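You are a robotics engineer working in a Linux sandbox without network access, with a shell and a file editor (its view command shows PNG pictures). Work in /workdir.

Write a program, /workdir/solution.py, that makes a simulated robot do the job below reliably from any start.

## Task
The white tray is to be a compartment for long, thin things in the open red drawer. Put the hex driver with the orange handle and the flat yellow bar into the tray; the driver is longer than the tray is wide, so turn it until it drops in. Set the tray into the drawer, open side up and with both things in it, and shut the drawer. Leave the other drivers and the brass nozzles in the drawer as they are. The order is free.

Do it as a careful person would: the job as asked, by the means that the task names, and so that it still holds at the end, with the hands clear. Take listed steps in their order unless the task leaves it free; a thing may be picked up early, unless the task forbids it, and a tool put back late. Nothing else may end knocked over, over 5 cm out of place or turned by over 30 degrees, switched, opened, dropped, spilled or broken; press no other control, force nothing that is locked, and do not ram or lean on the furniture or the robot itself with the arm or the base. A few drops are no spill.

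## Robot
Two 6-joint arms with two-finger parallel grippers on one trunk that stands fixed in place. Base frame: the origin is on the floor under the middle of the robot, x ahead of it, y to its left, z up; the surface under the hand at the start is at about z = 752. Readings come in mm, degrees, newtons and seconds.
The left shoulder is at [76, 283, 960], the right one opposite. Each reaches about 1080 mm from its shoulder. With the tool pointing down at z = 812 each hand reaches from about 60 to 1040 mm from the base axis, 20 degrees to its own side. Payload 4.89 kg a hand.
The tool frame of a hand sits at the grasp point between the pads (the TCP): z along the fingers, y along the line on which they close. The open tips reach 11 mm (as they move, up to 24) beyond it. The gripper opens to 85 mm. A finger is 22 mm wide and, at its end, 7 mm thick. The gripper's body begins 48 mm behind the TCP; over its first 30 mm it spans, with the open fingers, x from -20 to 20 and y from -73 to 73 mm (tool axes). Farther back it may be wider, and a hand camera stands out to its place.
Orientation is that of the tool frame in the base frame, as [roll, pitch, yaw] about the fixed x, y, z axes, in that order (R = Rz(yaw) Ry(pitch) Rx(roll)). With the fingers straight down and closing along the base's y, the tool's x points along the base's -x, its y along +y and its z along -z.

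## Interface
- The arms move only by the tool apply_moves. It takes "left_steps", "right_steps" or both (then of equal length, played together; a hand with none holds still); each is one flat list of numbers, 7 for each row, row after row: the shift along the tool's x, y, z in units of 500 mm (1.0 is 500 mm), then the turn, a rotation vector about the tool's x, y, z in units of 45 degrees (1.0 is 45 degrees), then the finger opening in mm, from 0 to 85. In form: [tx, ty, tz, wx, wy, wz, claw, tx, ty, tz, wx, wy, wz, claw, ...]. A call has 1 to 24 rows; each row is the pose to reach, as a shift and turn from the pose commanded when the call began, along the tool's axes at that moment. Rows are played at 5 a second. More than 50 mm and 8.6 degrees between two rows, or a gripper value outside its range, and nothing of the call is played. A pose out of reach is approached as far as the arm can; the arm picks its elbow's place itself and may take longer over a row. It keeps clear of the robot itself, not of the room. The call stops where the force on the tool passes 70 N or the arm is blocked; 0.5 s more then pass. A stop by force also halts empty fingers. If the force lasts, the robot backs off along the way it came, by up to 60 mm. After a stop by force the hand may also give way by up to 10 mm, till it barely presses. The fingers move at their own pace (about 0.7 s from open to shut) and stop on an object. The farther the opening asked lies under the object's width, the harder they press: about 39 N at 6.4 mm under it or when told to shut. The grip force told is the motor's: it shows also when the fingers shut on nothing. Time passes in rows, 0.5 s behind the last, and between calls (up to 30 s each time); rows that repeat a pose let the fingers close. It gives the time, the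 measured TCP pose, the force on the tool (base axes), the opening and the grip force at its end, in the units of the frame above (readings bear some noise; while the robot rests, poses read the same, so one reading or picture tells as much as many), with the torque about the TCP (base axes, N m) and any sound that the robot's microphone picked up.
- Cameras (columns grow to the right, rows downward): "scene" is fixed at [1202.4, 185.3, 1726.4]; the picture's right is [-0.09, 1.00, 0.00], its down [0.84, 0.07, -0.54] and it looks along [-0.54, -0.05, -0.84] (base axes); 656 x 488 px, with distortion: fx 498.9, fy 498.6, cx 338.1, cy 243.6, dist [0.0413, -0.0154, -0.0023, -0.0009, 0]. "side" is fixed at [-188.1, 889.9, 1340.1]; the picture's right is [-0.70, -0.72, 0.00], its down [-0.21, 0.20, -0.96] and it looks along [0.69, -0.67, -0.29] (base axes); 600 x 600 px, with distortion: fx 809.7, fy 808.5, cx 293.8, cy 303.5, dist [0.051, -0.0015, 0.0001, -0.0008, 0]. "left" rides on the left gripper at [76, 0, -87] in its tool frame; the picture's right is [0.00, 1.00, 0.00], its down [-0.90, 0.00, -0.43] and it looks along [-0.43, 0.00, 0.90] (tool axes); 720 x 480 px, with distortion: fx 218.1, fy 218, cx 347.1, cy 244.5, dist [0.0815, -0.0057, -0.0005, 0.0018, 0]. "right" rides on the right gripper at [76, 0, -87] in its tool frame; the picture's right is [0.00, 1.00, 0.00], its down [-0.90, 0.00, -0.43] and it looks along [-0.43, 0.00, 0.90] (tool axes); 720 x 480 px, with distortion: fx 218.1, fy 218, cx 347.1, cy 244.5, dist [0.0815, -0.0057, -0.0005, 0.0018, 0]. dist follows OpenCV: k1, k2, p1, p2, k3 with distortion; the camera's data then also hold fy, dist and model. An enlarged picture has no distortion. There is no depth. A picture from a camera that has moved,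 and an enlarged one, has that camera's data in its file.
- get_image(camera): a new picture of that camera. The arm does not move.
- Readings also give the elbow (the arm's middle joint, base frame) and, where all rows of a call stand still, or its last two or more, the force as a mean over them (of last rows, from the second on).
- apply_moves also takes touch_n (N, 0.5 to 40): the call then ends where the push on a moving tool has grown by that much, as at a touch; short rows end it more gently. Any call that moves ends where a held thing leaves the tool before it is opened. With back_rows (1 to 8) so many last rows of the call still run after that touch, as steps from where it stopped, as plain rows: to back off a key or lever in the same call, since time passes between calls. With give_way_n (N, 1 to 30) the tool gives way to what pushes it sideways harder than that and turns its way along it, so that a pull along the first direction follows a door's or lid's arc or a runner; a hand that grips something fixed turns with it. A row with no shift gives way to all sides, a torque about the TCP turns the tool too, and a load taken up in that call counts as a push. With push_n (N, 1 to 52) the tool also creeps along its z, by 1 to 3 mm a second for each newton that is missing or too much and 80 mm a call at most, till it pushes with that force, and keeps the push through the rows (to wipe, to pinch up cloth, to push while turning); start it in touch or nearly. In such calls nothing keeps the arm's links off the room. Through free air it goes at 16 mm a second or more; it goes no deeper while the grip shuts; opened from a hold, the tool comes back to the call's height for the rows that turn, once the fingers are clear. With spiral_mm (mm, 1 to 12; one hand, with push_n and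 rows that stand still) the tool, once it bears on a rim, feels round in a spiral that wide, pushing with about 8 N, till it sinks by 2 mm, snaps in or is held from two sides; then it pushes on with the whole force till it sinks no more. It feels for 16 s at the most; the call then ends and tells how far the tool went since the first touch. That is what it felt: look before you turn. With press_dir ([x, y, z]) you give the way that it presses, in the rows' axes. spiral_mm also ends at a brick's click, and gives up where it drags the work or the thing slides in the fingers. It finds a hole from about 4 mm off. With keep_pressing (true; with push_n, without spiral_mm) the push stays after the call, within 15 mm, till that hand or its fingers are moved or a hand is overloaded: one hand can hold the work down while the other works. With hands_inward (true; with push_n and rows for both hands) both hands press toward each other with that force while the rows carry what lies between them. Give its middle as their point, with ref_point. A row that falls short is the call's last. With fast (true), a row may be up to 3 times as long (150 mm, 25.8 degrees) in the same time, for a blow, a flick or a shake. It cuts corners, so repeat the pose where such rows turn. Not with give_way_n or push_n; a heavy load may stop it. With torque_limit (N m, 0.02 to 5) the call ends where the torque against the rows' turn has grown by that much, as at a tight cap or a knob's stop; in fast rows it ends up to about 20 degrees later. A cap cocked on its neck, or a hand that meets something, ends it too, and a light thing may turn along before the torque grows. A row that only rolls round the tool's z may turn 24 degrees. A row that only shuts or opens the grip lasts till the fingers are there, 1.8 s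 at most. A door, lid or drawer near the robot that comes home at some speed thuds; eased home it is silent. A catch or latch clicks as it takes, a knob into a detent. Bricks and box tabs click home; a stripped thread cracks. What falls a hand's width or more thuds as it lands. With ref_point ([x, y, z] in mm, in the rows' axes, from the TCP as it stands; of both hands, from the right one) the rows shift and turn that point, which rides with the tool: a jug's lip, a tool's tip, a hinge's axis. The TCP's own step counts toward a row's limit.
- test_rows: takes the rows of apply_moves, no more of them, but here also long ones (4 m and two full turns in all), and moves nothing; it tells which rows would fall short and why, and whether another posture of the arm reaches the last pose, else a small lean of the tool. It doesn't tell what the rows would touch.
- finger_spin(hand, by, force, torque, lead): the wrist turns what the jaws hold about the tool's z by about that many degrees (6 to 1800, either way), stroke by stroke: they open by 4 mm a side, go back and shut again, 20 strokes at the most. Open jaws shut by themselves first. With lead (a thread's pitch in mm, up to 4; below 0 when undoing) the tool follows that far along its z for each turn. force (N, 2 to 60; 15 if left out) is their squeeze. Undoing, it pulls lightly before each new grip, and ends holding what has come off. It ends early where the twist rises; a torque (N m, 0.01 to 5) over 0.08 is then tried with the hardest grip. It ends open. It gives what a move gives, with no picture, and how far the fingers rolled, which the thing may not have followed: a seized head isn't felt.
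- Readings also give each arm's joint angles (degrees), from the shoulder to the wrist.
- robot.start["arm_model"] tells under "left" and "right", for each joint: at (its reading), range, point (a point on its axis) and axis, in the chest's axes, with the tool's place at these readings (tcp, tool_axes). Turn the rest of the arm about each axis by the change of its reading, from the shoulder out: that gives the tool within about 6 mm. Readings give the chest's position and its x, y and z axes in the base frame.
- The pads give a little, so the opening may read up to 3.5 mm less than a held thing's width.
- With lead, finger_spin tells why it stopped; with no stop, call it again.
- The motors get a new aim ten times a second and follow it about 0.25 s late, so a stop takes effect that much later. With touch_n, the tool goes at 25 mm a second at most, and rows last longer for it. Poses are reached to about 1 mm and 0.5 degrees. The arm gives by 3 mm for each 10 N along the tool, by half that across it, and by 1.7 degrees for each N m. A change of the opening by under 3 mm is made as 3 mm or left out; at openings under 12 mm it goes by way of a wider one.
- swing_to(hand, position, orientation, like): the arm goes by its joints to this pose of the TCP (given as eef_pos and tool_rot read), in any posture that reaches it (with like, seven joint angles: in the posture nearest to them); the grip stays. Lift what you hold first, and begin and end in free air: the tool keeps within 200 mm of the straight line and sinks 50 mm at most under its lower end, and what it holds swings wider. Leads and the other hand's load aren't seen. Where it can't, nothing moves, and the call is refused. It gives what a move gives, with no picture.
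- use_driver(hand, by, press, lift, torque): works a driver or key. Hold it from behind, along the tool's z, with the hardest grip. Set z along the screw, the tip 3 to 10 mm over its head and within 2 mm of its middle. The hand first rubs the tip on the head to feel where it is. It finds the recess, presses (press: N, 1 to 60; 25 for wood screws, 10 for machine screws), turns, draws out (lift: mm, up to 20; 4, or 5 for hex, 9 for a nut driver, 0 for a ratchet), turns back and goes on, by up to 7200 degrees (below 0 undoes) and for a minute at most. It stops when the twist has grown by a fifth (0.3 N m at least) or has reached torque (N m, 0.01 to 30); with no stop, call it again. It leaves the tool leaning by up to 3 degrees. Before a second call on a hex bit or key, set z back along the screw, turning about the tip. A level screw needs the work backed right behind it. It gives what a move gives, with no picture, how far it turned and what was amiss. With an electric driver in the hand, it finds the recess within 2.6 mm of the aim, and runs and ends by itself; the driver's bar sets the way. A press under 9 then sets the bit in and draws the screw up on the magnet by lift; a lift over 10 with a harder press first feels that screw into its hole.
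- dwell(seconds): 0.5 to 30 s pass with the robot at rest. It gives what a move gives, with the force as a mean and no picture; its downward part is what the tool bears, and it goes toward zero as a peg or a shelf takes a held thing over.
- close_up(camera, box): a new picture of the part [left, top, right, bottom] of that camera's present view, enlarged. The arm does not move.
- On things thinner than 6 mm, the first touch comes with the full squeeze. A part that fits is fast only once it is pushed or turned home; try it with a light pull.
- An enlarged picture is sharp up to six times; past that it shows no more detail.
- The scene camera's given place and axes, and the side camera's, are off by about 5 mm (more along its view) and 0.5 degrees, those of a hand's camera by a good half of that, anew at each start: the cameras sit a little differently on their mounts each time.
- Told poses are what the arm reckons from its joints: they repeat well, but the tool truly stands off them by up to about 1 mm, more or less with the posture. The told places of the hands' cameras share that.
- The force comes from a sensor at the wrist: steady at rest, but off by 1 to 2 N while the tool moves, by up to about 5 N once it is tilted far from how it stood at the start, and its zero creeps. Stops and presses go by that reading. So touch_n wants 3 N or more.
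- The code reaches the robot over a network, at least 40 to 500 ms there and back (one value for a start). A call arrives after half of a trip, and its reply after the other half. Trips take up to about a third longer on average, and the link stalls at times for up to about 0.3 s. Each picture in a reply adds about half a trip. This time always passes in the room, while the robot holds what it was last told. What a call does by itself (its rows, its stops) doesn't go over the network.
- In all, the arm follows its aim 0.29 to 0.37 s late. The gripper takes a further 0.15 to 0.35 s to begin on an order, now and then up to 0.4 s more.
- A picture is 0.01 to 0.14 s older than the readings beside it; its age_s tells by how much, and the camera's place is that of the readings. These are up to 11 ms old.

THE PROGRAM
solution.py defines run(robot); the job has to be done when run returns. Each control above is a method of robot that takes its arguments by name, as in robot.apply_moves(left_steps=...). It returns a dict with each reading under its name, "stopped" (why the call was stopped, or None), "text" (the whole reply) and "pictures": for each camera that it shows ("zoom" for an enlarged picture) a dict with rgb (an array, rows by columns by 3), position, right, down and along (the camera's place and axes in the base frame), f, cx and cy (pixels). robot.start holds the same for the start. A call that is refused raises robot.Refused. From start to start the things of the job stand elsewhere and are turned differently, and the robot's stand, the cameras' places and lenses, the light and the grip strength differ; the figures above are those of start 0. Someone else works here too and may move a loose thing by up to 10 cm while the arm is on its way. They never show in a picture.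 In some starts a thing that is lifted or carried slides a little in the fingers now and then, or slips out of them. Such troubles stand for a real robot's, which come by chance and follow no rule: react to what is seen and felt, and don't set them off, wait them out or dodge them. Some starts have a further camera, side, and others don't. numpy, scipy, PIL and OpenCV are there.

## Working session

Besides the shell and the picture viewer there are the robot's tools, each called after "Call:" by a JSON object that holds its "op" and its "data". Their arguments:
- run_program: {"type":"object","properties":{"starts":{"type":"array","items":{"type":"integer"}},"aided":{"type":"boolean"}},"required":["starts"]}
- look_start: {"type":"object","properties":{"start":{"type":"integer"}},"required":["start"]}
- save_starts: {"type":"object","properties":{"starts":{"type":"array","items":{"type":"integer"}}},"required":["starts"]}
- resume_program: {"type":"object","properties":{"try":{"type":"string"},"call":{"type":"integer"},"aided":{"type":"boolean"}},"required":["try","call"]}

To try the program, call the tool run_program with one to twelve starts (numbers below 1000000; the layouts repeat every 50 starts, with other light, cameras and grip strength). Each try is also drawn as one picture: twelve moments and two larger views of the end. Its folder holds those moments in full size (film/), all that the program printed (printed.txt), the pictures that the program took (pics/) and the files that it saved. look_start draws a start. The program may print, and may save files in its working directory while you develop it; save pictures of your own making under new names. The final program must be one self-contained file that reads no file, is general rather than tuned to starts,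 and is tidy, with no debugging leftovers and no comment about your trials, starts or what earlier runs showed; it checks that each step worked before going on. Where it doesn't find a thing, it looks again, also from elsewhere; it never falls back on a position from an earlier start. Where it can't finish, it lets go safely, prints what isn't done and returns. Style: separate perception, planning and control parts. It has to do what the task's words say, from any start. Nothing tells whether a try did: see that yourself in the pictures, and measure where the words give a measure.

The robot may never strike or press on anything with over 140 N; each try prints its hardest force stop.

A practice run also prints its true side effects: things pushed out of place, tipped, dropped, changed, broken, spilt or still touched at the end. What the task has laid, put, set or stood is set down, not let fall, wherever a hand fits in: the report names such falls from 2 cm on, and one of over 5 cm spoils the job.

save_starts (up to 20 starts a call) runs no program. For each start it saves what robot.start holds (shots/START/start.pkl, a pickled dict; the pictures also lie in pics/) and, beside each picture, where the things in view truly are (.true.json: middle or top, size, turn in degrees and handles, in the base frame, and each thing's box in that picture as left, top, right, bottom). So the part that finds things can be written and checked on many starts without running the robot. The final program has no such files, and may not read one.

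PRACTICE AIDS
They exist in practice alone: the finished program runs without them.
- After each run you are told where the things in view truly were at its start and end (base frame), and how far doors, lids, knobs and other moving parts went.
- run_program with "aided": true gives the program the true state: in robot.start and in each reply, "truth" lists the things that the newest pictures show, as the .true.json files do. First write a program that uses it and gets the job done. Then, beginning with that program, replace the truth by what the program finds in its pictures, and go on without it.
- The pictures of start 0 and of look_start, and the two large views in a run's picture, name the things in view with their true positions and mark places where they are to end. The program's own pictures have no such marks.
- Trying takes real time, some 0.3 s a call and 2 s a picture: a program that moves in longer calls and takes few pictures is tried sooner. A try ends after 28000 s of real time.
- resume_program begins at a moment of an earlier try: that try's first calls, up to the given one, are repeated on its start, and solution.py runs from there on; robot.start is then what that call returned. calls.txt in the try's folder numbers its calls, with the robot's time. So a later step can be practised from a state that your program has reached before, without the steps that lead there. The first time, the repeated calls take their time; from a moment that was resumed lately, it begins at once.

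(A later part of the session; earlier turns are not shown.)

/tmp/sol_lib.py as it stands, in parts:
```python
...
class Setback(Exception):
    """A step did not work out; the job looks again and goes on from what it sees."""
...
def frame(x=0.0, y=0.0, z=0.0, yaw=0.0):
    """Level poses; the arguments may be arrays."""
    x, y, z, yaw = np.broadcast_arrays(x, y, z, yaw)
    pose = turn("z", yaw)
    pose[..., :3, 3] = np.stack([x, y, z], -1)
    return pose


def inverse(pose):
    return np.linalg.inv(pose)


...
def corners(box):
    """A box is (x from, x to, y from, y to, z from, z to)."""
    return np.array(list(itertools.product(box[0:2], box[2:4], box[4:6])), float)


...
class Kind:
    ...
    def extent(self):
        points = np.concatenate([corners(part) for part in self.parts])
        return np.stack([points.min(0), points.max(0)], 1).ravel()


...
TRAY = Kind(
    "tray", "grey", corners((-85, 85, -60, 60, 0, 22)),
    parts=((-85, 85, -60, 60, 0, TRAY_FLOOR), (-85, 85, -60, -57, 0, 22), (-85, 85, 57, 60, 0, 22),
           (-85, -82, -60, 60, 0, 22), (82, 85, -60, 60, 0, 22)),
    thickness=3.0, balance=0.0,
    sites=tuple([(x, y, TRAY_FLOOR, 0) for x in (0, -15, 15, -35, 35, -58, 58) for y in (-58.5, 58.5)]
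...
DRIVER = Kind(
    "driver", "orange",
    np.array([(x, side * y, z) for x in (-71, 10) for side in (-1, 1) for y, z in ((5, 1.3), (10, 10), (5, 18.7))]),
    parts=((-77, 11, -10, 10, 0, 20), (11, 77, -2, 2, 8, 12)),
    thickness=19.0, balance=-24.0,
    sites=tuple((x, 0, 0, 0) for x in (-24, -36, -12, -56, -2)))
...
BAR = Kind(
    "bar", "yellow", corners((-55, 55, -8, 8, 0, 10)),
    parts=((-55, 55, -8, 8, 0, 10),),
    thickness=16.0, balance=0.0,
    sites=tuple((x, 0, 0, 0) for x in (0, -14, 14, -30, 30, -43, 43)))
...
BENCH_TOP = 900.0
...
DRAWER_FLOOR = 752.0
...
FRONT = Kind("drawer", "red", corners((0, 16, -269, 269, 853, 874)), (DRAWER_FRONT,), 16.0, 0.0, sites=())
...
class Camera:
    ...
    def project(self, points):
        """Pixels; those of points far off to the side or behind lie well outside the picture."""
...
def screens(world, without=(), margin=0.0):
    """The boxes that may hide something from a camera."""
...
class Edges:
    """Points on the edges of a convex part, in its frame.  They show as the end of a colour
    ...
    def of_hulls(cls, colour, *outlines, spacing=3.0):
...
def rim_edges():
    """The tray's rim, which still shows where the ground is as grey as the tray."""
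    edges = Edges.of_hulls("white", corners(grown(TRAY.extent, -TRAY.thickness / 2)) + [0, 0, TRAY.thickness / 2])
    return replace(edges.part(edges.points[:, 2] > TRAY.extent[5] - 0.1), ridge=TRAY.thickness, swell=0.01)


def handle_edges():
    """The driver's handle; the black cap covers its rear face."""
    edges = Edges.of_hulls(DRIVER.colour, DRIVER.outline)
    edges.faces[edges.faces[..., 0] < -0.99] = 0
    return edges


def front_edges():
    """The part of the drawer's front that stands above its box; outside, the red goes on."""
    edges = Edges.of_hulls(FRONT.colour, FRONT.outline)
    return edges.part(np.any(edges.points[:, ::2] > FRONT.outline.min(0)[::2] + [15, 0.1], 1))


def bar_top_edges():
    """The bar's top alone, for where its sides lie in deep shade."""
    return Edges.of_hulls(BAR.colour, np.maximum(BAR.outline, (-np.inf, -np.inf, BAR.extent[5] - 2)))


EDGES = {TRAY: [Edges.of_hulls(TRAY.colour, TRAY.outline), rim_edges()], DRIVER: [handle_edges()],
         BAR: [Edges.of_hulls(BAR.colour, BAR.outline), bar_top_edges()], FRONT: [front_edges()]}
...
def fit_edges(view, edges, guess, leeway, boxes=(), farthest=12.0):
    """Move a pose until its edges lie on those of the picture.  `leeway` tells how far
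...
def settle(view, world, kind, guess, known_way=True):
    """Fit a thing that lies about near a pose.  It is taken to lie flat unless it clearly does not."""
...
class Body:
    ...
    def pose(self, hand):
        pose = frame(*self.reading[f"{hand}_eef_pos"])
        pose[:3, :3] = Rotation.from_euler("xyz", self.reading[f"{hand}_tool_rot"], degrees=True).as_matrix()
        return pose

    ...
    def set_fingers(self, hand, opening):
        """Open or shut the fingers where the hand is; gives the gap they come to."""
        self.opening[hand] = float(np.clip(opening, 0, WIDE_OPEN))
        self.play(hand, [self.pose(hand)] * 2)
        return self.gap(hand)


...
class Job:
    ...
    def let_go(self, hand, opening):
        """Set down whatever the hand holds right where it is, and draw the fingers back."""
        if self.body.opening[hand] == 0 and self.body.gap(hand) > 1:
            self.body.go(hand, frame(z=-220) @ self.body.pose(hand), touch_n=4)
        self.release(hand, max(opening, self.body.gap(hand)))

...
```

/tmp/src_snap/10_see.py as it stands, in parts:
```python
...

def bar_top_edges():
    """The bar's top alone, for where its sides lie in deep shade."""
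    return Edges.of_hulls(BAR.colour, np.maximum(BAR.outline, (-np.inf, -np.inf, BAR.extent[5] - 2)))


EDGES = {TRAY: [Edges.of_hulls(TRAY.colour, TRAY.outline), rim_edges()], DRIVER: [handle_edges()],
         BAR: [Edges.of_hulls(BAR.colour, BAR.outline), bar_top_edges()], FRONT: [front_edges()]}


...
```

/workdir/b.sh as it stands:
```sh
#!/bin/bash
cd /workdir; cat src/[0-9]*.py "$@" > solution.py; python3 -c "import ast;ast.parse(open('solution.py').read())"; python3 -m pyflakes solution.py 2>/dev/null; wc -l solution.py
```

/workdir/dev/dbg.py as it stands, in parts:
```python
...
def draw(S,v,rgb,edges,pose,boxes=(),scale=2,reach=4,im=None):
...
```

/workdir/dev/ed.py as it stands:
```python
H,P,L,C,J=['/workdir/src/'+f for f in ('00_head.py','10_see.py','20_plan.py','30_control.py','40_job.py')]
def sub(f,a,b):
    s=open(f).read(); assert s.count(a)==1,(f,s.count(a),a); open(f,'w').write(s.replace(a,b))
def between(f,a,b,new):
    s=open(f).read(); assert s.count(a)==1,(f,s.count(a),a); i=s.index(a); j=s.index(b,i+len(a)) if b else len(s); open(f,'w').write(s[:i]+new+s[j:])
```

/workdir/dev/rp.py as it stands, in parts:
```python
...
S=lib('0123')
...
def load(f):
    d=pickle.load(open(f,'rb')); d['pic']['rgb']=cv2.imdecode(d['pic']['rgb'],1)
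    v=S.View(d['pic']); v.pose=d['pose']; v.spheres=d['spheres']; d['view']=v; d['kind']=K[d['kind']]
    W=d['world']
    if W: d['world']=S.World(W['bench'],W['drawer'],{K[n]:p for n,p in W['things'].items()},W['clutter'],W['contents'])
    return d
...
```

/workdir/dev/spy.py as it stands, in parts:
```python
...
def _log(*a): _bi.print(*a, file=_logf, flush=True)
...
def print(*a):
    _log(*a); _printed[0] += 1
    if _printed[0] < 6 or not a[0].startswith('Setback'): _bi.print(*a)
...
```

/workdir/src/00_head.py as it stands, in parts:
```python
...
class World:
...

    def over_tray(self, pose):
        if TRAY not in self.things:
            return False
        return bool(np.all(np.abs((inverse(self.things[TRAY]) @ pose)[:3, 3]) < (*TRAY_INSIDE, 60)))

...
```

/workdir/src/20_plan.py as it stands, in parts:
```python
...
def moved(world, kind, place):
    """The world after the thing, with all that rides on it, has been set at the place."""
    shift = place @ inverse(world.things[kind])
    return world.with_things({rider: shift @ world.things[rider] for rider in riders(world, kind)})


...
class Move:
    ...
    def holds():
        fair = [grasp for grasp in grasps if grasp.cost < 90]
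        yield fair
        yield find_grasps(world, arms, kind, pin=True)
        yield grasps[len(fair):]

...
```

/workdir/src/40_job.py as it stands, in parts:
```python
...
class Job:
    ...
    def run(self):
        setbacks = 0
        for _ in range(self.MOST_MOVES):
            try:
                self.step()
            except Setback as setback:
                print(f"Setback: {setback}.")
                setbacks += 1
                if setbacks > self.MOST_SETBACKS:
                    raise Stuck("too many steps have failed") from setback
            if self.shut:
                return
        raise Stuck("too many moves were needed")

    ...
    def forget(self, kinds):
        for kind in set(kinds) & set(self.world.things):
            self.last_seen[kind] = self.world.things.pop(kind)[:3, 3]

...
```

```bash
cd /workdir; cat > dev/drop.py <<'E'

_arrive = Job.arrive
_dropped = []
def _arrive2(s, hand, path, stride):
    if not _dropped and s.holds(hand, TRAY) and path[-1][2, 3] < 880:
        _dropped.append(1)
        mode = int(abs(s.world.bench[0, 3]) / 50) % 3
        high = np.flatnonzero(path[:, 2, 3] > 955)
        n = {0: high[-1], 1: int(0.7 * high[-1]), 2: (high[-1] + len(path)) // 2}[mode]
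        _arrive(s, hand, path[:n], stride)
        _log('DROP mode', mode, 'at', path[n][:3, 3]); _bi.print('DROP mode', mode, path[n][:3, 3])
        s.body.set_fingers(hand, 30); s.body.set_fingers(hand, 0)
        raise Setback('dropped for the test')
    return _arrive(s, hand, path, stride)
Job.arrive = _arrive2
E
./b.sh dev/spy.py dev/drop.py
```

```text
1959 solution.py
```

Call:
{"op": "run_program", "data": {"starts": [27,28,29], "aided": true}}

```text
start 27: the program ran to its end; ended at 559 s after 223 calls; force stops 0; side effects: nozzle s7 tipped; nozzle s7 was pushed out of place; driver s3 was pushed out of place; sort tray was dropped, not set down; picture: runs/015_start27/film.png
truly, at the start (base frame, mm): hex driver middle [816.0, 196.0, 910.0], turned -134.0 degrees; white sorting tray top [957.0, -71.0, 903.0], turned 125.0 degrees; test bar middle [746.0, -249.0, 905.0], turned 41.0 degrees; sorting tray middle [957.0, -71.0, 911.0], turned 125.0 degrees; inside of the third island drawer top [594.0, -83.0, 752.0], turned -90.0 degrees; third island drawer middle [536.0, -83.0, 784.0], slid to 300.0 (shut 0.0, open 312.0); hex driver middle [647.0, 32.0, 762.0], turned -77.0 degrees; hex driver middle [456.0, 37.0, 762.0], turned -78.0 degrees; brass nozzle middle [548.0, -293.0, 762.0], turned -77.0 degrees; brass nozzle middle [547.0, -257.0, 762.0], turned -104.0 degrees; brass nozzle middle [548.0, -203.0, 762.0], turned -84.0 degrees
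truly, at the end (base frame, mm): hex driver middle [580.0, -76.0, 762.0], turned -57.0 degrees; white sorting tray top [673.0, -11.0, 755.0], turned 92.0 degrees; test bar middle [483.0, -108.0, 760.0], turned 80.0 degrees; sorting tray middle [673.0, -11.0, 763.0], turned 92.0 degrees; inside of the third island drawer top [594.0, -83.0, 752.0], turned -90.0 degrees; third island drawer middle [536.0, -83.0, 784.0], slid to 299.9 (shut 0.0, open 312.0)
truly, parts that move: third island drawer slides from 0 (shut) to 312 (open) mm: 300 at the start, 299.9 to 300 on the way, 299.9 at the end; white printer model dial turns from 0 (shut) to 60 (open) degrees: -0 at the start, -0 to -0 on the way, -0 at the end; white printer gantry slides from -100 (shut) to 10 (open) mm: -0 at the start, -0 to -0 on the way, -0 at the end; white printer bed carriage slides from -50 (shut) to 30 (open) mm: -0 at the start, -0 to -0 on the way, -0 at the end; third pull-out board slides from 0 (shut) to 300 (open) mm: 0 at the start, 0 to 0 on the way, 0 at the end; second island drawer slides from 0 (shut) to 312 (open) mm: 0 at the start, 0 to 0 on the way, 0 at the end; second pull-out board slides from 0 (shut) to 300 (open) mm: 0 at the start, 0 to 0 on the way, 0 at the end; white printer print head slides from -90 (shut) to 90 (open) mm: 0 at the start, 0 to 0 on the way, 0 at the end
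DROP mode 1 [586.9 -32.9 964.4]
Setback: dropped for the test.
Setback: no way was found to take the next thing.
Gave up: the tray was not found. Not done: the driver is not in the tray; the bar is not in the tray; the tray is not in the drawer; the drawer is not shut.
calls 223 time 558.6 cpu 91

start 28: the program ran to its end; ended at 231 s after 100 calls; force stops 0; side effects: sort tray was dropped, not set down; picture: runs/015_start28/film.png
truly, at the start (base frame, mm): hex driver middle [727.0, 206.0, 910.0], turned 119.0 degrees; white sorting tray top [937.0, -151.0, 903.0], turned 16.0 degrees; test bar middle [725.0, -209.0, 905.0], turned 109.0 degrees; sorting tray middle [937.0, -151.0, 911.0], turned 16.0 degrees; inside of the third island drawer top [494.0, -133.0, 752.0], turned -90.0 degrees; third island drawer middle [436.0, -133.0, 784.0], slid to 300.0 (shut 0.0, open 312.0); brass nozzle middle [448.0, -343.0, 762.0], turned -77.0 degrees; brass nozzle middle [447.0, -307.0, 762.0], turned -104.0 degrees; brass nozzle middle [448.0, -253.0, 762.0], turned -84.0 degrees; brass nozzle middle [449.0, -214.0, 762.0], turned -76.0 degrees
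truly, at the end (base frame, mm): hex driver middle [704.0, -43.0, 765.0], turned 104.0 degrees; test bar middle [773.0, -28.0, 760.0], turned -78.0 degrees; sorting tray middle [749.0, -31.0, 763.0], turned 102.0 degrees; third island drawer middle [736.0, -133.0, 784.0], slid to -0.0 (shut 0.0, open 312.0)
truly, parts that move: third island drawer slides from 0 (shut) to 312 (open) mm: 300 at the start, -0 to 300 on the way, -0 at the end; white printer gantry slides from -100 (shut) to 10 (open) mm: -0 at the start, -0 to -0 on the way, -0 at the end; white printer bed carriage slides from -50 (shut) to 30 (open) mm: -0 at the start, -0 to -0 on the way, -0 at the end; white printer print head slides from -90 (shut) to 90 (open) mm: 0 at the start, 0 to 0 on the way, 0 at the end; white printer model dial turns from 0 (shut) to 60 (open) degrees: -0 at the start, -0 to -0 on the way, -0 at the end; third pull-out board slides from 0 (shut) to 300 (open) mm: 0 at the start, 0 to 0 on the way, 0 at the end; second island drawer slides from 0 (shut) to 312 (open) mm: 0 at the start, 0 to 0 on the way, 0 at the end; second pull-out board slides from 0 (shut) to 300 (open) mm: 0 at the start, 0 to 0 on the way, 0 at the end
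DROP mode 2 [396.5 -44.  889.1]
Setback: dropped for the test.
Done: both things lie in the tray, the tray is in the drawer, and the drawer is shut.
calls 100 time 230.5 cpu 29

start 29: the program ran to its end; ended at 249 s after 104 calls; force stops 0; side effects: sort tray was dropped, not set down; picture: runs/015_start29/film.png
truly, at the start (base frame, mm): hex driver middle [783.0, 0.0, 910.0], turned 71.0 degrees; white sorting tray top [913.0, 210.0, 903.0], turned 147.0 degrees; test bar middle [805.0, -209.0, 905.0], turned 98.0 degrees; sorting tray middle [913.0, 210.0, 911.0], turned 147.0 degrees; inside of the third island drawer top [544.0, -33.0, 752.0], turned -90.0 degrees; third island drawer middle [486.0, -33.0, 784.0], slid to 300.0 (shut 0.0, open 312.0); hex driver middle [597.0, 82.0, 762.0], turned -77.0 degrees; hex driver middle [406.0, 87.0, 762.0], turned -78.0 degrees; brass nozzle middle [498.0, -243.0, 762.0], turned -77.0 degrees; brass nozzle middle [497.0, -207.0, 762.0], turned -104.0 degrees; brass nozzle middle [498.0, -153.0, 762.0], turned -84.0 degrees; brass nozzle middle [498.0, -60.0, 762.0], turned -97.0 degrees; brass nozzle middle [499.0, -114.0, 762.0], turned -76.0 degrees
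truly, at the end (base frame, mm): hex driver middle [829.0, 100.0, 765.0], turned -78.0 degrees; test bar middle [771.0, 88.0, 760.0], turned 104.0 degrees; sorting tray middle [802.0, 96.0, 763.0], turned 103.0 degrees; third island drawer middle [786.0, -33.0, 784.0], slid to -0.0 (shut 0.0, open 312.0)
truly, parts that move: third island drawer slides from 0 (shut) to 312 (open) mm: 300 at the start, -0 to 300 on the way, -0 at the end; white printer gantry slides from -100 (shut) to 10 (open) mm: -0 at the start, -0 to -0 on the way, -0 at the end; white printer print head slides from -90 (shut) to 90 (open) mm: 0 at the start, 0 to 0 on the way, 0 at the end; white printer model dial turns from 0 (shut) to 60 (open) degrees: -0 at the start, -0 to -0 on the way, -0 at the end; white printer bed carriage slides from -50 (shut) to 30 (open) mm: -0 at the start, -0 to -0 on the way, -0 at the end; third pull-out board slides from 0 (shut) to 300 (open) mm: 0 at the start, 0 to 0 on the way, 0 at the end; second island drawer slides from 0 (shut) to 312 (open) mm: 0 at the start, 0 to 0 on the way, 0 at the end; second pull-out board slides from 0 (shut) to 300 (open) mm: 0 at the start, 0 to 0 on the way, 0 at the end
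DROP mode 0 [552.8 112.3 958. ]
Setback: dropped for the test.
Done: both things lie in the tray, the tray is in the drawer, and the drawer is shut.
calls 104 time 248.6 cpu 30
```

View /workdir/runs/015_start27/film.png

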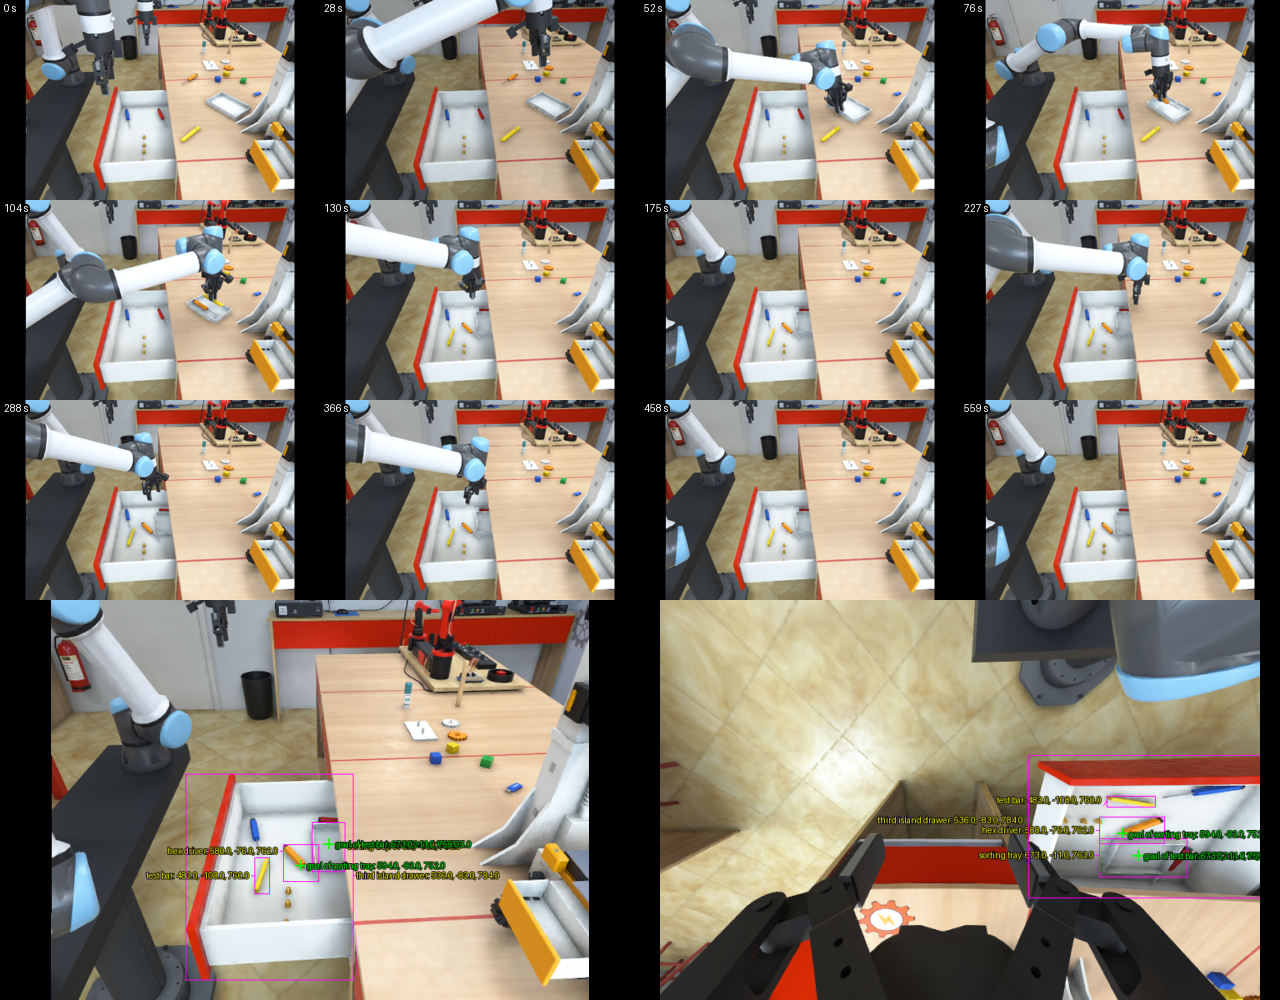

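```bash
cd /workdir; grep -A70 "DROP mode" runs/015_start27/log.txt | grep -v shift | cut -c1-170 | head -60; echo; grep -A22 "DROP mode" runs/015_start29/log.txt | grep -v shift| cut -c1-170
```

```text
DROP mode 1 at [586.9 -32.9 964.4]
   #66 t128.4 right [594.7, -35.9, 963.2] F [1.0, -0.8, -0.5] gap 30.0 ['heard: thud']
Setback: dropped for the test.
   #72 search tray none
   #73 search tray none
   #74 search tray none
   #75 search tray none
   #76 search tray [673.4 -11.  763. ] yaw 91.9 tilt 0.0  ERR [-0.  -0.4  0. ] yaw -0.1 tt 0 sc 0.84 sh 1.00
   #79 search tray none
   #83 search tray none
   #86 search tray none
   #88 search tray none
   #91 search tray none
   #94 search tray none
   #96 search tray none
   #99 search tray none
   #101 search tray [671.3 -12.2 763. ] yaw 91.3 tilt 0.0  ERR [-1.2  1.8  0. ] yaw -0.7 tt 0 sc 0.76 sh 0.99
   #103 search tray none
   #104 settle tray [672.  -10.9 763. ] yaw 91.4 tilt 0.0  ERR [0.1 1.  0. ] yaw -0.6 tt 0 sc 0.96 sh 0.64
   #106 search driver [578.1 -72.5 762. ] yaw -57.6 tilt 0.0  ERR [-4.   0.3  0. ] yaw -0.6 tt 134 sc 0.98 sh 1.00
   #108 search driver [578.7 -75.1 762. ] yaw -57.5 tilt 0.0  ERR [-1.5 -0.6  0. ] yaw -0.5 tt 134 sc 0.98 sh 1.00
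   #109 settle driver [579.2 -75.5 762. ] yaw -57.5 tilt 0.0  ERR [-0.9 -0.4  0. ] yaw -0.5 tt 134 sc 0.98 sh 1.00
   #111 search bar [ 479.  -104.8  757. ] yaw 79.6 tilt 0.0  ERR [ 2.5  4.5 -3. ] yaw -0.4 tt 90 sc 0.98 sh 1.00
   #113 search bar none
   #114 settle bar none
MOVE #114 none
   #117 search tray none
   #117 search driver [583.5 -71.6 762. ] yaw -57.6 tilt 0.0  ERR [-1.8  5.3  0. ] yaw -0.6 tt 134 sc 0.93 sh 1.00
   #118 settle driver [581.4 -71.4 762. ] yaw -57.3 tilt 0.0  ERR [-3.1  3.7  0. ] yaw -0.3 tt 134 sc 0.81 sh 1.00
   #118 search bar [ 487.  -106.6  757. ] yaw 79.7 tilt 0.0  ERR [ 2.1 -3.7 -3. ] yaw -0.3 tt 90 sc 0.90 sh 1.00
   #119 settle bar [ 485.3 -107.5  757. ] yaw 79.8 tilt 0.0  ERR [ 0.9 -2.2 -3. ] yaw -0.2 tt 90 sc 0.87 sh 1.00
   #122 search tray none
   #122 search driver [578.4 -72.2 762. ] yaw -57.5 tilt 0.0  ERR [-4.   0.7  0. ] yaw -0.5 tt 134 sc 1.00 sh 1.00
   #123 settle driver [579.1 -74.4 762. ] yaw -57.4 tilt 0.0  ERR [-1.8  0.1  0. ] yaw -0.4 tt 134 sc 0.96 sh 1.00
   #123 search bar [ 478.9 -104.9  757. ] yaw 79.6 tilt 0.0  ERR [ 2.3  4.6 -3. ] yaw -0.4 tt 90 sc 0.97 sh 1.00
   #124 settle bar [ 482.5 -105.7  757. ] yaw 79.6 tilt 0.0  ERR [ 2.1  0.9 -3. ] yaw -0.4 tt 90 sc 0.92 sh 1.00
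   #127 search tray none
   #128 search tray none
   #129 search tray none
   #130 search tray none
   #131 search tray [673.4 -11.2 763. ] yaw 92.0 tilt 0.0  ERR [-0.2 -0.4  0. ] yaw -0.0 tt 0 sc 0.80 sh 1.00
   #134 search tray none
   #137 search tray none
   #140 search tray none
   #143 search tray none

DROP mode 0 at [552.8 112.3 958. ]
   #51 t106.4 left [553.4, 111.0, 967.1] F [0.9, -0.1, 0.1] gap 29.9 ['heard: thud']
Setback: dropped for the test.
   #56 search tray none
   #57 search tray none
   #58 search tray none
   #59 search tray none
   #60 search tray none
   #62 search tray none
   #65 search tray none
   #68 search tray none
   #72 search tray none
   #76 search tray none
   #79 search tray [501.2  92.4 763. ] yaw 103.5 tilt 0.0  ERR [-3.3  1.7  0. ] yaw 0.5 tt 0 sc 1.00 sh 0.94
```

```bash
cd /workdir/dev; cat t13.py | head -30; cat dbg.py | head -30; ls ../runs/015_start29/d0[5-8]*search_tray* ../runs/015_start28/d0[5-9]*search_tray*  ../runs/015_start27/d0[7-9]*search_tray*
```

```text
from rp import *
import sys
# replay all dumps
import collections
stats=collections.defaultdict(list)
for f in sorted(sum((glob.glob(a) for a in sys.argv[1:]),[])):
    d=load(f); v=d['view']; k=d['kind']
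    if d['what']=='settle': r=S.settle(v,d['world'],k,d['guess'])
    elif d['what']=='search': r=S.search(v,d['world'],k)
    else:
        r=S.see_in_hand(v,k,d['guess']); r=None if r is None else S.Sighting(r)
    e=None if r is None else err(d,r.pose)
    bad=e is not None and (np.abs(e[:3]).max()>3.5 or abs(e[3])>2.5 or abs(e[4]-e[5])>3)
    if (r is None and (d['ok'] or d['what']!='search')) or bad: print(f.split('runs/')[1],'was',d['ok'],'now',e,r and (round(r.score,2),round(r.share,2)), 'dist',int(np.linalg.norm(v.position-d['truth'][k.name][0]['centre'])) if k.name in d['truth'] else None)
    stats[d['what'],k.name].append(np.full(6,np.nan) if e is None else e)
for key,a in sorted(stats.items()):
    a=np.array(a); print(key,len(a),'found',np.isfinite(a[:,0]).sum(),'mean',np.nanmean(a,0)[:4],'sd',np.nanstd(a,0)[:4])
import numpy as np, cv2
def draw(S,v,rgb,edges,pose,boxes=(),scale=2,reach=4,im=None):
    im=cv2.resize(rgb,None,fx=scale,fy=scale,interpolation=cv2.INTER_CUBIC) if im is None else im
    e,sh=S.outline_in_sight(v,edges,pose,boxes)
    if not len(e.points): return im
    n,o,g=S.find_edges(v,e,pose,reach)
    px=v.project(S.transform(pose,e.points))
    for p,nn,oo,gg in zip(px,n,o,g):
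        a=(p+.5)*scale-.5
        ok=np.isfinite(oo)
        cv2.circle(im,tuple(np.int32(a*8)),10,(0,200,0) if ok and abs(oo)<1.5*np.hypot(.8,.6/gg) else (0,0,255) if ok else (255,0,255),-1,cv2.LINE_AA,3)
    return im
../runs/015_start27/d072_030_search_tray.pkl
../runs/015_start27/d073_031_search_tray.pkl
../runs/015_start27/d074_032_search_tray.pkl
../runs/015_start27/d075_033_search_tray.pkl
../runs/015_start27/d076_034_search_tray.pkl
../runs/015_start27/d079_035_search_tray.pkl
../runs/015_start27/d083_036_search_tray.pkl
../runs/015_start27/d086_037_search_tray.pkl
../runs/015_start27/d088_038_search_tray.pkl
../runs/015_start27/d091_039_search_tray.pkl
../runs/015_start27/d094_040_search_tray.pkl
../runs/015_start27/d096_041_search_tray.pkl
../runs/015_start27/d099_042_search_tray.pkl
../runs/015_start28/d068_028_search_tray.pkl
../runs/015_start28/d069_029_search_tray.pkl
../runs/015_start28/d070_030_search_tray.pkl
../runs/015_start28/d071_031_search_tray.pkl
../runs/015_start28/d072_032_search_tray.pkl
../runs/015_start28/d075_033_search_tray.pkl
../runs/015_start29/d056_026_search_tray.pkl
../runs/015_start29/d057_027_search_tray.pkl
../runs/015_start29/d058_028_search_tray.pkl
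../runs/015_start29/d059_029_search_tray.pkl
../runs/015_start29/d060_030_search_tray.pkl
../runs/015_start29/d062_031_search_tray.pkl
../runs/015_start29/d065_032_search_tray.pkl
../runs/015_start29/d068_033_search_tray.pkl
../runs/015_start29/d072_034_search_tray.pkl
../runs/015_start29/d076_035_search_tray.pkl
../runs/015_start29/d079_036_search_tray.pkl
../runs/015_start29/d082_037_search_tray.pkl
```

```bash
cd /workdir/dev; cat > t32.py <<'E'
from rp import *
ims=[]
for f in sorted(glob.glob('../runs/015_start2[89]/d0[5-8]*search_tray*')+glob.glob('../runs/015_start27/d0[7-9]*search_tray*')):
    d=load(f); v=d['view']; w=d['world']
    if 'tray' not in d['truth']: continue
    t=d['truth']['tray'][0]; T=S.frame(*t['centre'][:2],752,t['yaw'])
    seen=S.settle(v,w,S.TRAY,T,False)
    fits=[S.fit_edges(v,e,T,(15,15,0,0,0,10),S.screens(w)) for e in S.EDGES[S.TRAY]]
    print(f[-34:-16],v.size,d['ok'],seen and (round(seen.score,2),round(seen.share,2)),[(round(s.score,2),round(s.share,2)) for s in fits],int(np.linalg.norm(v.position-T[:3,3])))
    if v.size[0]==720 and fits[1].share>0.7 and len(ims)<12:
        im=draw(S,v,d['pic']['rgb'][...,::-1].copy(),S.EDGES[S.TRAY][1],T,S.screens(w)); c=np.int32(v.project(T[None,:3,3])[0]*2)
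        im=cv2.copyMakeBorder(im,200,200,200,200,0)[c[1]+40:c[1]+360,c[0]+40:c[0]+360].copy(); cv2.putText(im,f[-34:-16],(3,14),0,.5,(0,0,255)); ims.append(im)
ims+= [0*ims[0]]*(-len(ims)%4)
cv2.imwrite('/workdir/v/t32.png',np.vstack([np.hstack(ims[i:i+4]) for i in range(0,len(ims),4)]))
E
PYTHONPATH=.:$PYTHONPATH python t32.py
```

```text
5_start27/d072_030 [720 480] False None [(0.0, 0.0), (0.0, 0.0)] 498
5_start27/d073_031 [656 488] False (np.float64(0.69), np.float64(0.51)) [(np.float64(0.2), np.float64(0.57)), (np.float64(0.69), np.float64(0.51))] 1075
5_start27/d074_032 [720 480] False None [(0.0, 0.0), (0.0, 0.0)] 498
5_start27/d075_033 [720 480] False (np.float64(0.68), np.float64(1.0)) [(np.float64(0.29), np.float64(0.72)), (np.float64(0.68), np.float64(1.0))] 879
5_start27/d076_034 [600 600] True (np.float64(0.84), np.float64(1.0)) [(np.float64(0.45), np.float64(1.0)), (np.float64(0.84), np.float64(1.0))] 987
5_start27/d079_035 [720 480] False (np.float64(0.86), np.float64(0.58)) [(np.float64(0.0), np.float64(0.56)), (np.float64(0.86), np.float64(0.58))] 274
5_start27/d083_036 [720 480] False None [(0.0, 0.0), (0.0, 0.0)] 452
5_start27/d086_037 [720 480] False None [(0.0, 0.0), (0.0, 0.0)] 507
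5_start27/d088_038 [720 480] False None [(0.0, 0.0), (0.0, 0.0)] 365
5_start27/d091_039 [720 480] False None [(0.0, 0.0), (np.float64(0.48), np.float64(0.33))] 581
5_start27/d094_040 [720 480] False None [(0.0, 0.0), (np.float64(0.6), np.float64(0.28))] 632
5_start27/d096_041 [720 480] False None [(0.0, 0.0), (0.0, 0.0)] 433
5_start27/d099_042 [720 480] False (np.float64(0.65), np.float64(0.98)) [(np.float64(0.39), np.float64(0.97)), (np.float64(0.65), np.float64(0.98))] 296
5_start28/d068_028 [720 480] False (np.float64(0.86), np.float64(0.18)) [(0.0, 0.0), (np.float64(0.85), np.float64(0.17))] 613
5_start28/d069_029 [656 488] False (np.float64(0.65), np.float64(0.65)) [(np.float64(0.36), np.float64(0.66)), (np.float64(0.64), np.float64(0.65))] 1225
5_start28/d070_030 [720 480] False (np.float64(0.85), np.float64(0.17)) [(0.0, 0.0), (np.float64(0.85), np.float64(0.17))] 613
5_start28/d071_031 [720 480] False (np.float64(0.85), np.float64(0.42)) [(0.0, 0.0), (np.float64(0.85), np.float64(0.42))] 818
5_start28/d072_032 [600 600] True (np.float64(0.98), np.float64(1.0)) [(np.float64(0.28), np.float64(1.0)), (np.float64(0.98), np.float64(1.0))] 991
5_start28/d075_033 [720 480] True (np.float64(1.0), np.float64(1.0)) [(0.0, 0.0), (np.float64(1.0), np.float64(1.0))] 271
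5_start29/d056_026 [720 480] False (np.float64(0.91), np.float64(0.58)) [(np.float64(0.37), np.float64(0.57)), (np.float64(0.91), np.float64(0.58))] 619
5_start29/d057_027 [656 488] False (np.float64(0.91), np.float64(0.67)) [(np.float64(0.21), np.float64(0.69)), (np.float64(0.91), np.float64(0.67))] 1184
5_start29/d058_028 [720 480] False (np.float64(0.99), np.float64(0.66)) [(np.float64(0.19), np.float64(0.71)), (np.float64(0.99), np.float64(0.66))] 880
5_start29/d059_029 [720 480] False (np.float64(0.91), np.float64(0.58)) [(np.float64(0.31), np.float64(0.57)), (np.float64(0.91), np.float64(0.58))] 619
5_start29/d060_030 [600 600] False (np.float64(0.75), np.float64(0.47)) [(np.float64(0.14), np.float64(0.45)), (np.float64(0.75), np.float64(0.47))] 846
5_start29/d062_031 [720 480] False None [(0.0, 0.0), (0.0, 0.0)] 502
5_start29/d065_032 [720 480] False (np.float64(0.91), np.float64(0.27)) [(0.0, 0.0), (np.float64(0.91), np.float64(0.27))] 576
5_start29/d068_033 [720 480] False None [(0.0, 0.0), (0.0, 0.0)] 499
5_start29/d072_034 [720 480] False None [(np.float64(0.64), np.float64(0.14)), (np.float64(0.79), np.float64(0.18))] 584
5_start29/d076_035 [720 480] False None [(0.0, 0.0), (0.0, 0.0)] 725
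5_start29/d079_036 [720 480] True (np.float64(1.0), np.float64(0.94)) [(np.float64(0.22), np.float64(0.93)), (np.float64(1.0), np.float64(0.94))] 457
5_start29/d082_037 [720 480] True (np.float64(1.0), np.float64(1.0)) [(np.float64(0.34), np.float64(1.0)), (np.float64(1.0), np.float64(1.0))] 269
```

View /workdir/v/t32.png

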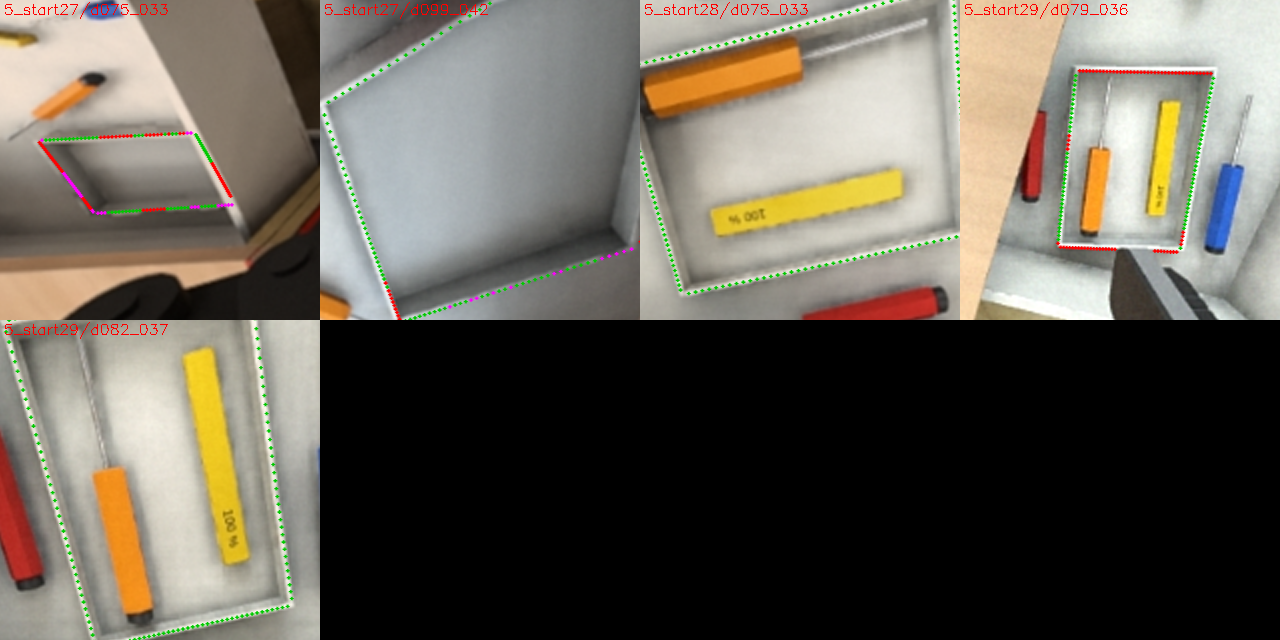

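```bash
cd /workdir/dev; cat > e41.py <<'E'
from ed import *
sub(P, '''def bar_top_edges():
    """The bar's top alone, for where its sides lie in deep shade."""
    return Edges.of_hulls(BAR.colour, np.maximum(BAR.outline, (-np.inf, -np.inf, BAR.extent[5] - 2)))


EDGES = {TRAY: [Edges.of_hulls(TRAY.colour, TRAY.outline), rim_edges()], DRIVER: [handle_edges()],
         BAR: [Edges.of_hulls(BAR.colour, BAR.outline), bar_top_edges()], FRONT: [front_edges()]}
''', '''def bar_edges():
    """The whole bar; its top alone, for where its sides lie in deep shade; and the bar on its side."""
    length, width, height = BAR.extent[1::2]
    top = (-length, length, -width, width, height - 2, height)
    on_side = (-length, length, -height / 2, height / 2, 0, 2 * width)
    return [Edges.of_hulls(BAR.colour, corners(box)) for box in (BAR.extent, top, on_side)]


EDGES = {TRAY: [Edges.of_hulls(TRAY.colour, TRAY.outline), rim_edges()], DRIVER: [handle_edges()],
         BAR: bar_edges(), FRONT: [front_edges()]}
''')
sub(H, '''    def over_tray(self, pose):
''', '''    def ground_under(self, pose):
        """The point on the bench, or else on the drawer's floor, that is under a pose."""
        over_bench = (inverse(self.bench) @ pose)[0, 3] > 0 and pose[2, 3] > BENCH_TOP - 30
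        return np.append(pose[:2, 3], BENCH_TOP if over_bench else DRAWER_FLOOR)

    def over_tray(self, pose):
''')
sub(J, '''self.last_seen[kind] = self.world.things.pop(kind)[:3, 3]''', '''self.last_seen[kind] = self.world.ground_under(self.world.things.pop(kind))''')
sub(J, '''                print(f"Setback: {setback}.")
        self.let_go(grasp.hand, grasp.opening)
''', '''                print(f"Setback: {setback}.")
        self.world = moved(self.world, grasp.kind, self.body.pose(grasp.hand) @ inverse(grasp.held))
        self.let_go(grasp.hand, grasp.opening)
''')
E
export PYTHONPATH=.:$PYTHONPATH; python t13.py '../runs/013*/d*bar.pkl' '../runs/015*/d*bar.pkl' > /tmp/a.txt; python e41.py;  python t13.py '../runs/013*/d*bar.pkl' '../runs/015*/d*bar.pkl' > /tmp/b.txt; cut -c1-170 /tmp/a.txt; echo; cut -c1-170 /tmp/b.txt; cat /tmp/f1.txt /tmp/f2.txt | grep -E "^[0-9o]"
```

```text
013_start20/d042_022_settle_bar.pkl was True now [ 3.6 -0.1  0.  -0.1  0.   0. ] (np.float64(0.92), np.float64(1.0)) dist 184
013_start24/d013_010_settle_bar.pkl was False now None None dist 145
013_start24/d049_021_hand_bar.pkl was True now [-3.8 -0.6 -1.4 -0.4  0.8  0. ] (0.0, 0.0) dist 128
013_start25/d012_009_search_bar.pkl was True now [3.7 0.3 0.  0.7 0.  0. ] (np.float64(1.0), np.float64(1.0)) dist 449
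013_start26/d014_013_search_bar.pkl was True now [ 6.5 -0.3  0.   0.4  0.   0. ] (np.float64(1.0), np.float64(0.98)) dist 937
013_start9/d022_011_settle_bar.pkl was False now None None dist 308
015_start27/d111_049_search_bar.pkl was True now [ 2.5  4.5 -3.  -0.4  0.  90. ] (np.float64(0.98), np.float64(1.0)) dist 594
015_start27/d114_051_settle_bar.pkl was False now None None dist 265
015_start27/d118_055_search_bar.pkl was True now [ 2.1 -3.7 -3.  -0.3  0.  90. ] (np.float64(0.9), np.float64(1.0)) dist 703
015_start27/d119_056_settle_bar.pkl was True now [ 0.9 -2.2 -3.  -0.2  0.  90. ] (np.float64(0.87), np.float64(1.0)) dist 704
015_start27/d123_060_search_bar.pkl was True now [ 2.3  4.6 -3.  -0.4  0.  90. ] (np.float64(0.97), np.float64(1.0)) dist 658
015_start27/d124_061_settle_bar.pkl was True now [ 2.1  0.9 -3.  -0.4  0.  90. ] (np.float64(0.92), np.float64(1.0)) dist 658
015_start28/d086_041_search_bar.pkl was True now [-38.2  -3.1   0.    0.    0.    0. ] (np.float64(0.72), np.float64(0.83)) dist 817
('hand', 'bar') 23 found 23 mean [-0.1 -0.1 -1.  -0.1] sd [2.  0.7 0.8 0.4]
('search', 'bar') 42 found 26 mean [-1.2  0.  -0.3 -0.1] sd [7.7 1.9 1.  0.4]
('settle', 'bar') 72 found 69 mean [-0.1  0.  -0.1 -0.1] sd [1.4 1.  0.5 0.4]

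013_start20/d042_022_settle_bar.pkl was True now [ 3.6 -0.1  0.  -0.1  0.   0. ] (np.float64(0.92), np.float64(1.0)) dist 184
013_start24/d013_010_settle_bar.pkl was False now None None dist 145
013_start24/d049_021_hand_bar.pkl was True now [-3.8 -0.6 -1.4 -0.4  0.8  0. ] (0.0, 0.0) dist 128
013_start25/d012_009_search_bar.pkl was True now [3.7 0.3 0.  0.7 0.  0. ] (np.float64(1.0), np.float64(1.0)) dist 449
013_start26/d014_013_search_bar.pkl was True now [ 6.5 -0.3  0.   0.4  0.   0. ] (np.float64(1.0), np.float64(0.98)) dist 937
013_start9/d022_011_settle_bar.pkl was False now None None dist 308
015_start27/d111_049_search_bar.pkl was True now [ 2.5  4.5 -3.  -0.4  0.  90. ] (np.float64(0.98), np.float64(1.0)) dist 594
015_start27/d113_050_search_bar.pkl was False now [ 0.5  1.7 -3.  -0.3  0.  90. ] (np.float64(1.0), np.float64(1.0)) dist 265
015_start27/d114_051_settle_bar.pkl was False now [ 1.   1.3 -3.  -0.5  0.  90. ] (np.float64(1.0), np.float64(1.0)) dist 265
015_start27/d118_055_search_bar.pkl was True now [ 2.  -3.7 -3.  -0.3  0.  90. ] (np.float64(0.91), np.float64(1.0)) dist 703
015_start27/d119_056_settle_bar.pkl was True now [ 0.9 -2.2 -3.  -0.2  0.  90. ] (np.float64(0.87), np.float64(1.0)) dist 704
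015_start27/d123_060_search_bar.pkl was True now [ 1.9  2.5 -3.  -0.4  0.  90. ] (np.float64(0.98), np.float64(1.0)) dist 658
015_start27/d124_061_settle_bar.pkl was True now [ 2.1  0.9 -3.  -0.4  0.  90. ] (np.float64(0.92), np.float64(1.0)) dist 658
015_start28/d086_041_search_bar.pkl was True now [-38.2  -3.1   0.    0.    0.    0. ] (np.float64(0.72), np.float64(0.83)) dist 817
('hand', 'bar') 23 found 23 mean [-0.1 -0.1 -1.  -0.1] sd [2.  0.7 0.8 0.4]
('search', 'bar') 42 found 27 mean [-1.2  0.  -0.4 -0.1] sd [7.5 1.8 1.1 0.4]
('settle', 'bar') 72 found 70 mean [-0.1  0.  -0.1 -0.1] sd [1.4 1.  0.6 0.4]
66 bench [626. 117.] driver [128.  92.] 166 bar [ 252. -376.] -48 tray [ 159. -143.] 121 FAILED cpu 3
99 bench [676. -33.] driver [ 88. 348.] -176 bar [417. -16.] -124 tray [306.  38.] 27 FAILED cpu 4
129 bench [676. -33.] driver [126. 366.] -37 bar [364. -59.] -13 tray [282.  80.] 90 OK cpu 8
140 bench [526.  17.] driver [416. 196.] 61 bar [ 164. -236.] -105 tray [359.  20.] -159 FAILED cpu 40
159 bench [676. -33.] driver [166. 298.] 130 bar [393. -39.] 165 tray [245.  30.] -20 OK cpu 29
ok 147 of 150 cpu 7.3 moves [ 0  1  1 90 53  4  0  0  0  0  0  0  0  0  0  0  0  0  1]
224 bench [676. -33.] driver [ 71. 259.] -139 bar [410. 125.] -131 tray [191. 150.] 126 FAILED cpu 2
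236 bench [576.  67.] driver [139. 282.] -29 bar [ 237. -363.] 124 tray [134. -16.] 69 FAILED cpu 3
249 bench [676. -33.] driver [238. 322.] -23 bar [453. -57.] -32 tray [322. 108.] 134 FAILED cpu 3
265 bench [726.  17.] driver [ 87. -21.] -69 bar [  39. -422.] 65 tray [280.   7.] 90 OK cpu 33
279 bench [676. -33.] driver [225. 378.] 36 bar [427. -72.] 176 tray [340.  50.] -59 FAILED cpu 4
ok 146 of 150 cpu 7.1 moves [ 0  2  2 97 43  6]
```

```bash
cd /workdir/dev; export PYTHONPATH=.:$PYTHONPATH; (python fuzz.py -v 140 265 > /tmp/a.txt &  python fuzz.py -v 129 159 > /tmp/b.txt; wait); cat /tmp/a.txt /tmp/b.txt | cut -c1-150
```

```text
140 bench [526.  17.] driver [416. 196.] 61 bar [ 164. -236.] -105 tray [359.  20.] -159 FAILED cpu 34
   left driver tilt 24 skew 0 cant 0 at [-20.   0.] open 37 bal 1 cost 15 -> tray [353.  36.]
   right bar tilt 12 skew 0 cant 0 at [-2.  0.] open 34 bal 1 cost 6 -> bench [ 160. -230.]
   Setback: the bar cannot be brought to its place.
   FAIL too many steps have failed
265 bench [726.  17.] driver [ 87. -21.] -69 bar [  39. -422.] 65 tray [280.   7.] 90 OK cpu 25
   left tray tilt 35 skew 0 cant 0 at [84. -5.] open 21 bal 0 cost 32 -> bench [160. 170.]
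   left tray tilt 12 skew 0 cant 0 at [-2. 58.] open 21 bal 1 cost 6 -> bench [  80. -205.]
   right driver tilt 0 skew 0 cant 0 at [-24.   0.] open 37 bal 1 cost 3 -> tray [  97. -205.]
   right bar tilt 0 skew 0 cant 0 at [0. 0.] open 34 bal 1 cost 0 -> tray [  55. -205.]
   right tray tilt 0 skew 0 cant 0 at [  0. -58.] open 21 bal 1 cost 9 -> drawer [-131.  127.]
ok 1 of 2 cpu 29.7 moves [0 0 0 0 0 1 0 0 0 0 0 0 0 0 0 0 0 0 1]
129 bench [676. -33.] driver [126. 366.] -37 bar [364. -59.] -13 tray [282.  80.] 90 OK cpu 7
   left tray tilt 24 skew 0 cant 0 at [-4. 58.] open 21 bal 1 cost 16 -> bench [180.  95.]
   left driver tilt 0 skew 0 cant 0 at [-24.   0.] open 37 bal 1 cost 0 -> tray [163.  95.]
   right bar tilt 55 skew 0 cant 0 at [-7. -0.] open 25 bal 1 cost 58 -> bench [340. -55.]
   Setback: the bar cannot be brought to its place.
   right bar tilt 45 skew 0 cant 0 at [-8.  0.] open 34 bal 1 cost 37 -> tray [205.  95.]
   left tray tilt 0 skew 0 cant 0 at [ 0. 58.] open 21 bal 1 cost 9 -> drawer [-121.  111.]
159 bench [676. -33.] driver [166. 298.] 130 bar [393. -39.] 165 tray [245.  30.] -20 OK cpu 23
   right tray tilt 12 skew 0 cant 0 at [  2. -58.] open 21 bal 1 cost 9 -> bench [140.  20.]
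   right bar tilt 45 skew 0 cant 0 at [37.  0.] open 34 bal 0 cost 50 -> bench [200. 195.]
   left driver tilt 0 skew 0 cant 0 at [-24.   0.] open 37 bal 1 cost 0 -> tray [134.   4.]
   left bar tilt 0 skew 0 cant 0 at [0. 0.] open 34 bal 1 cost 0 -> tray [149.  43.]
   right tray tilt 0 skew 0 cant 0 at [  0. -58.] open 21 bal 1 cost 9 -> drawer [-121.  111.]
ok 2 of 2 cpu 14.9 moves [0 0 0 0 0 2]
```

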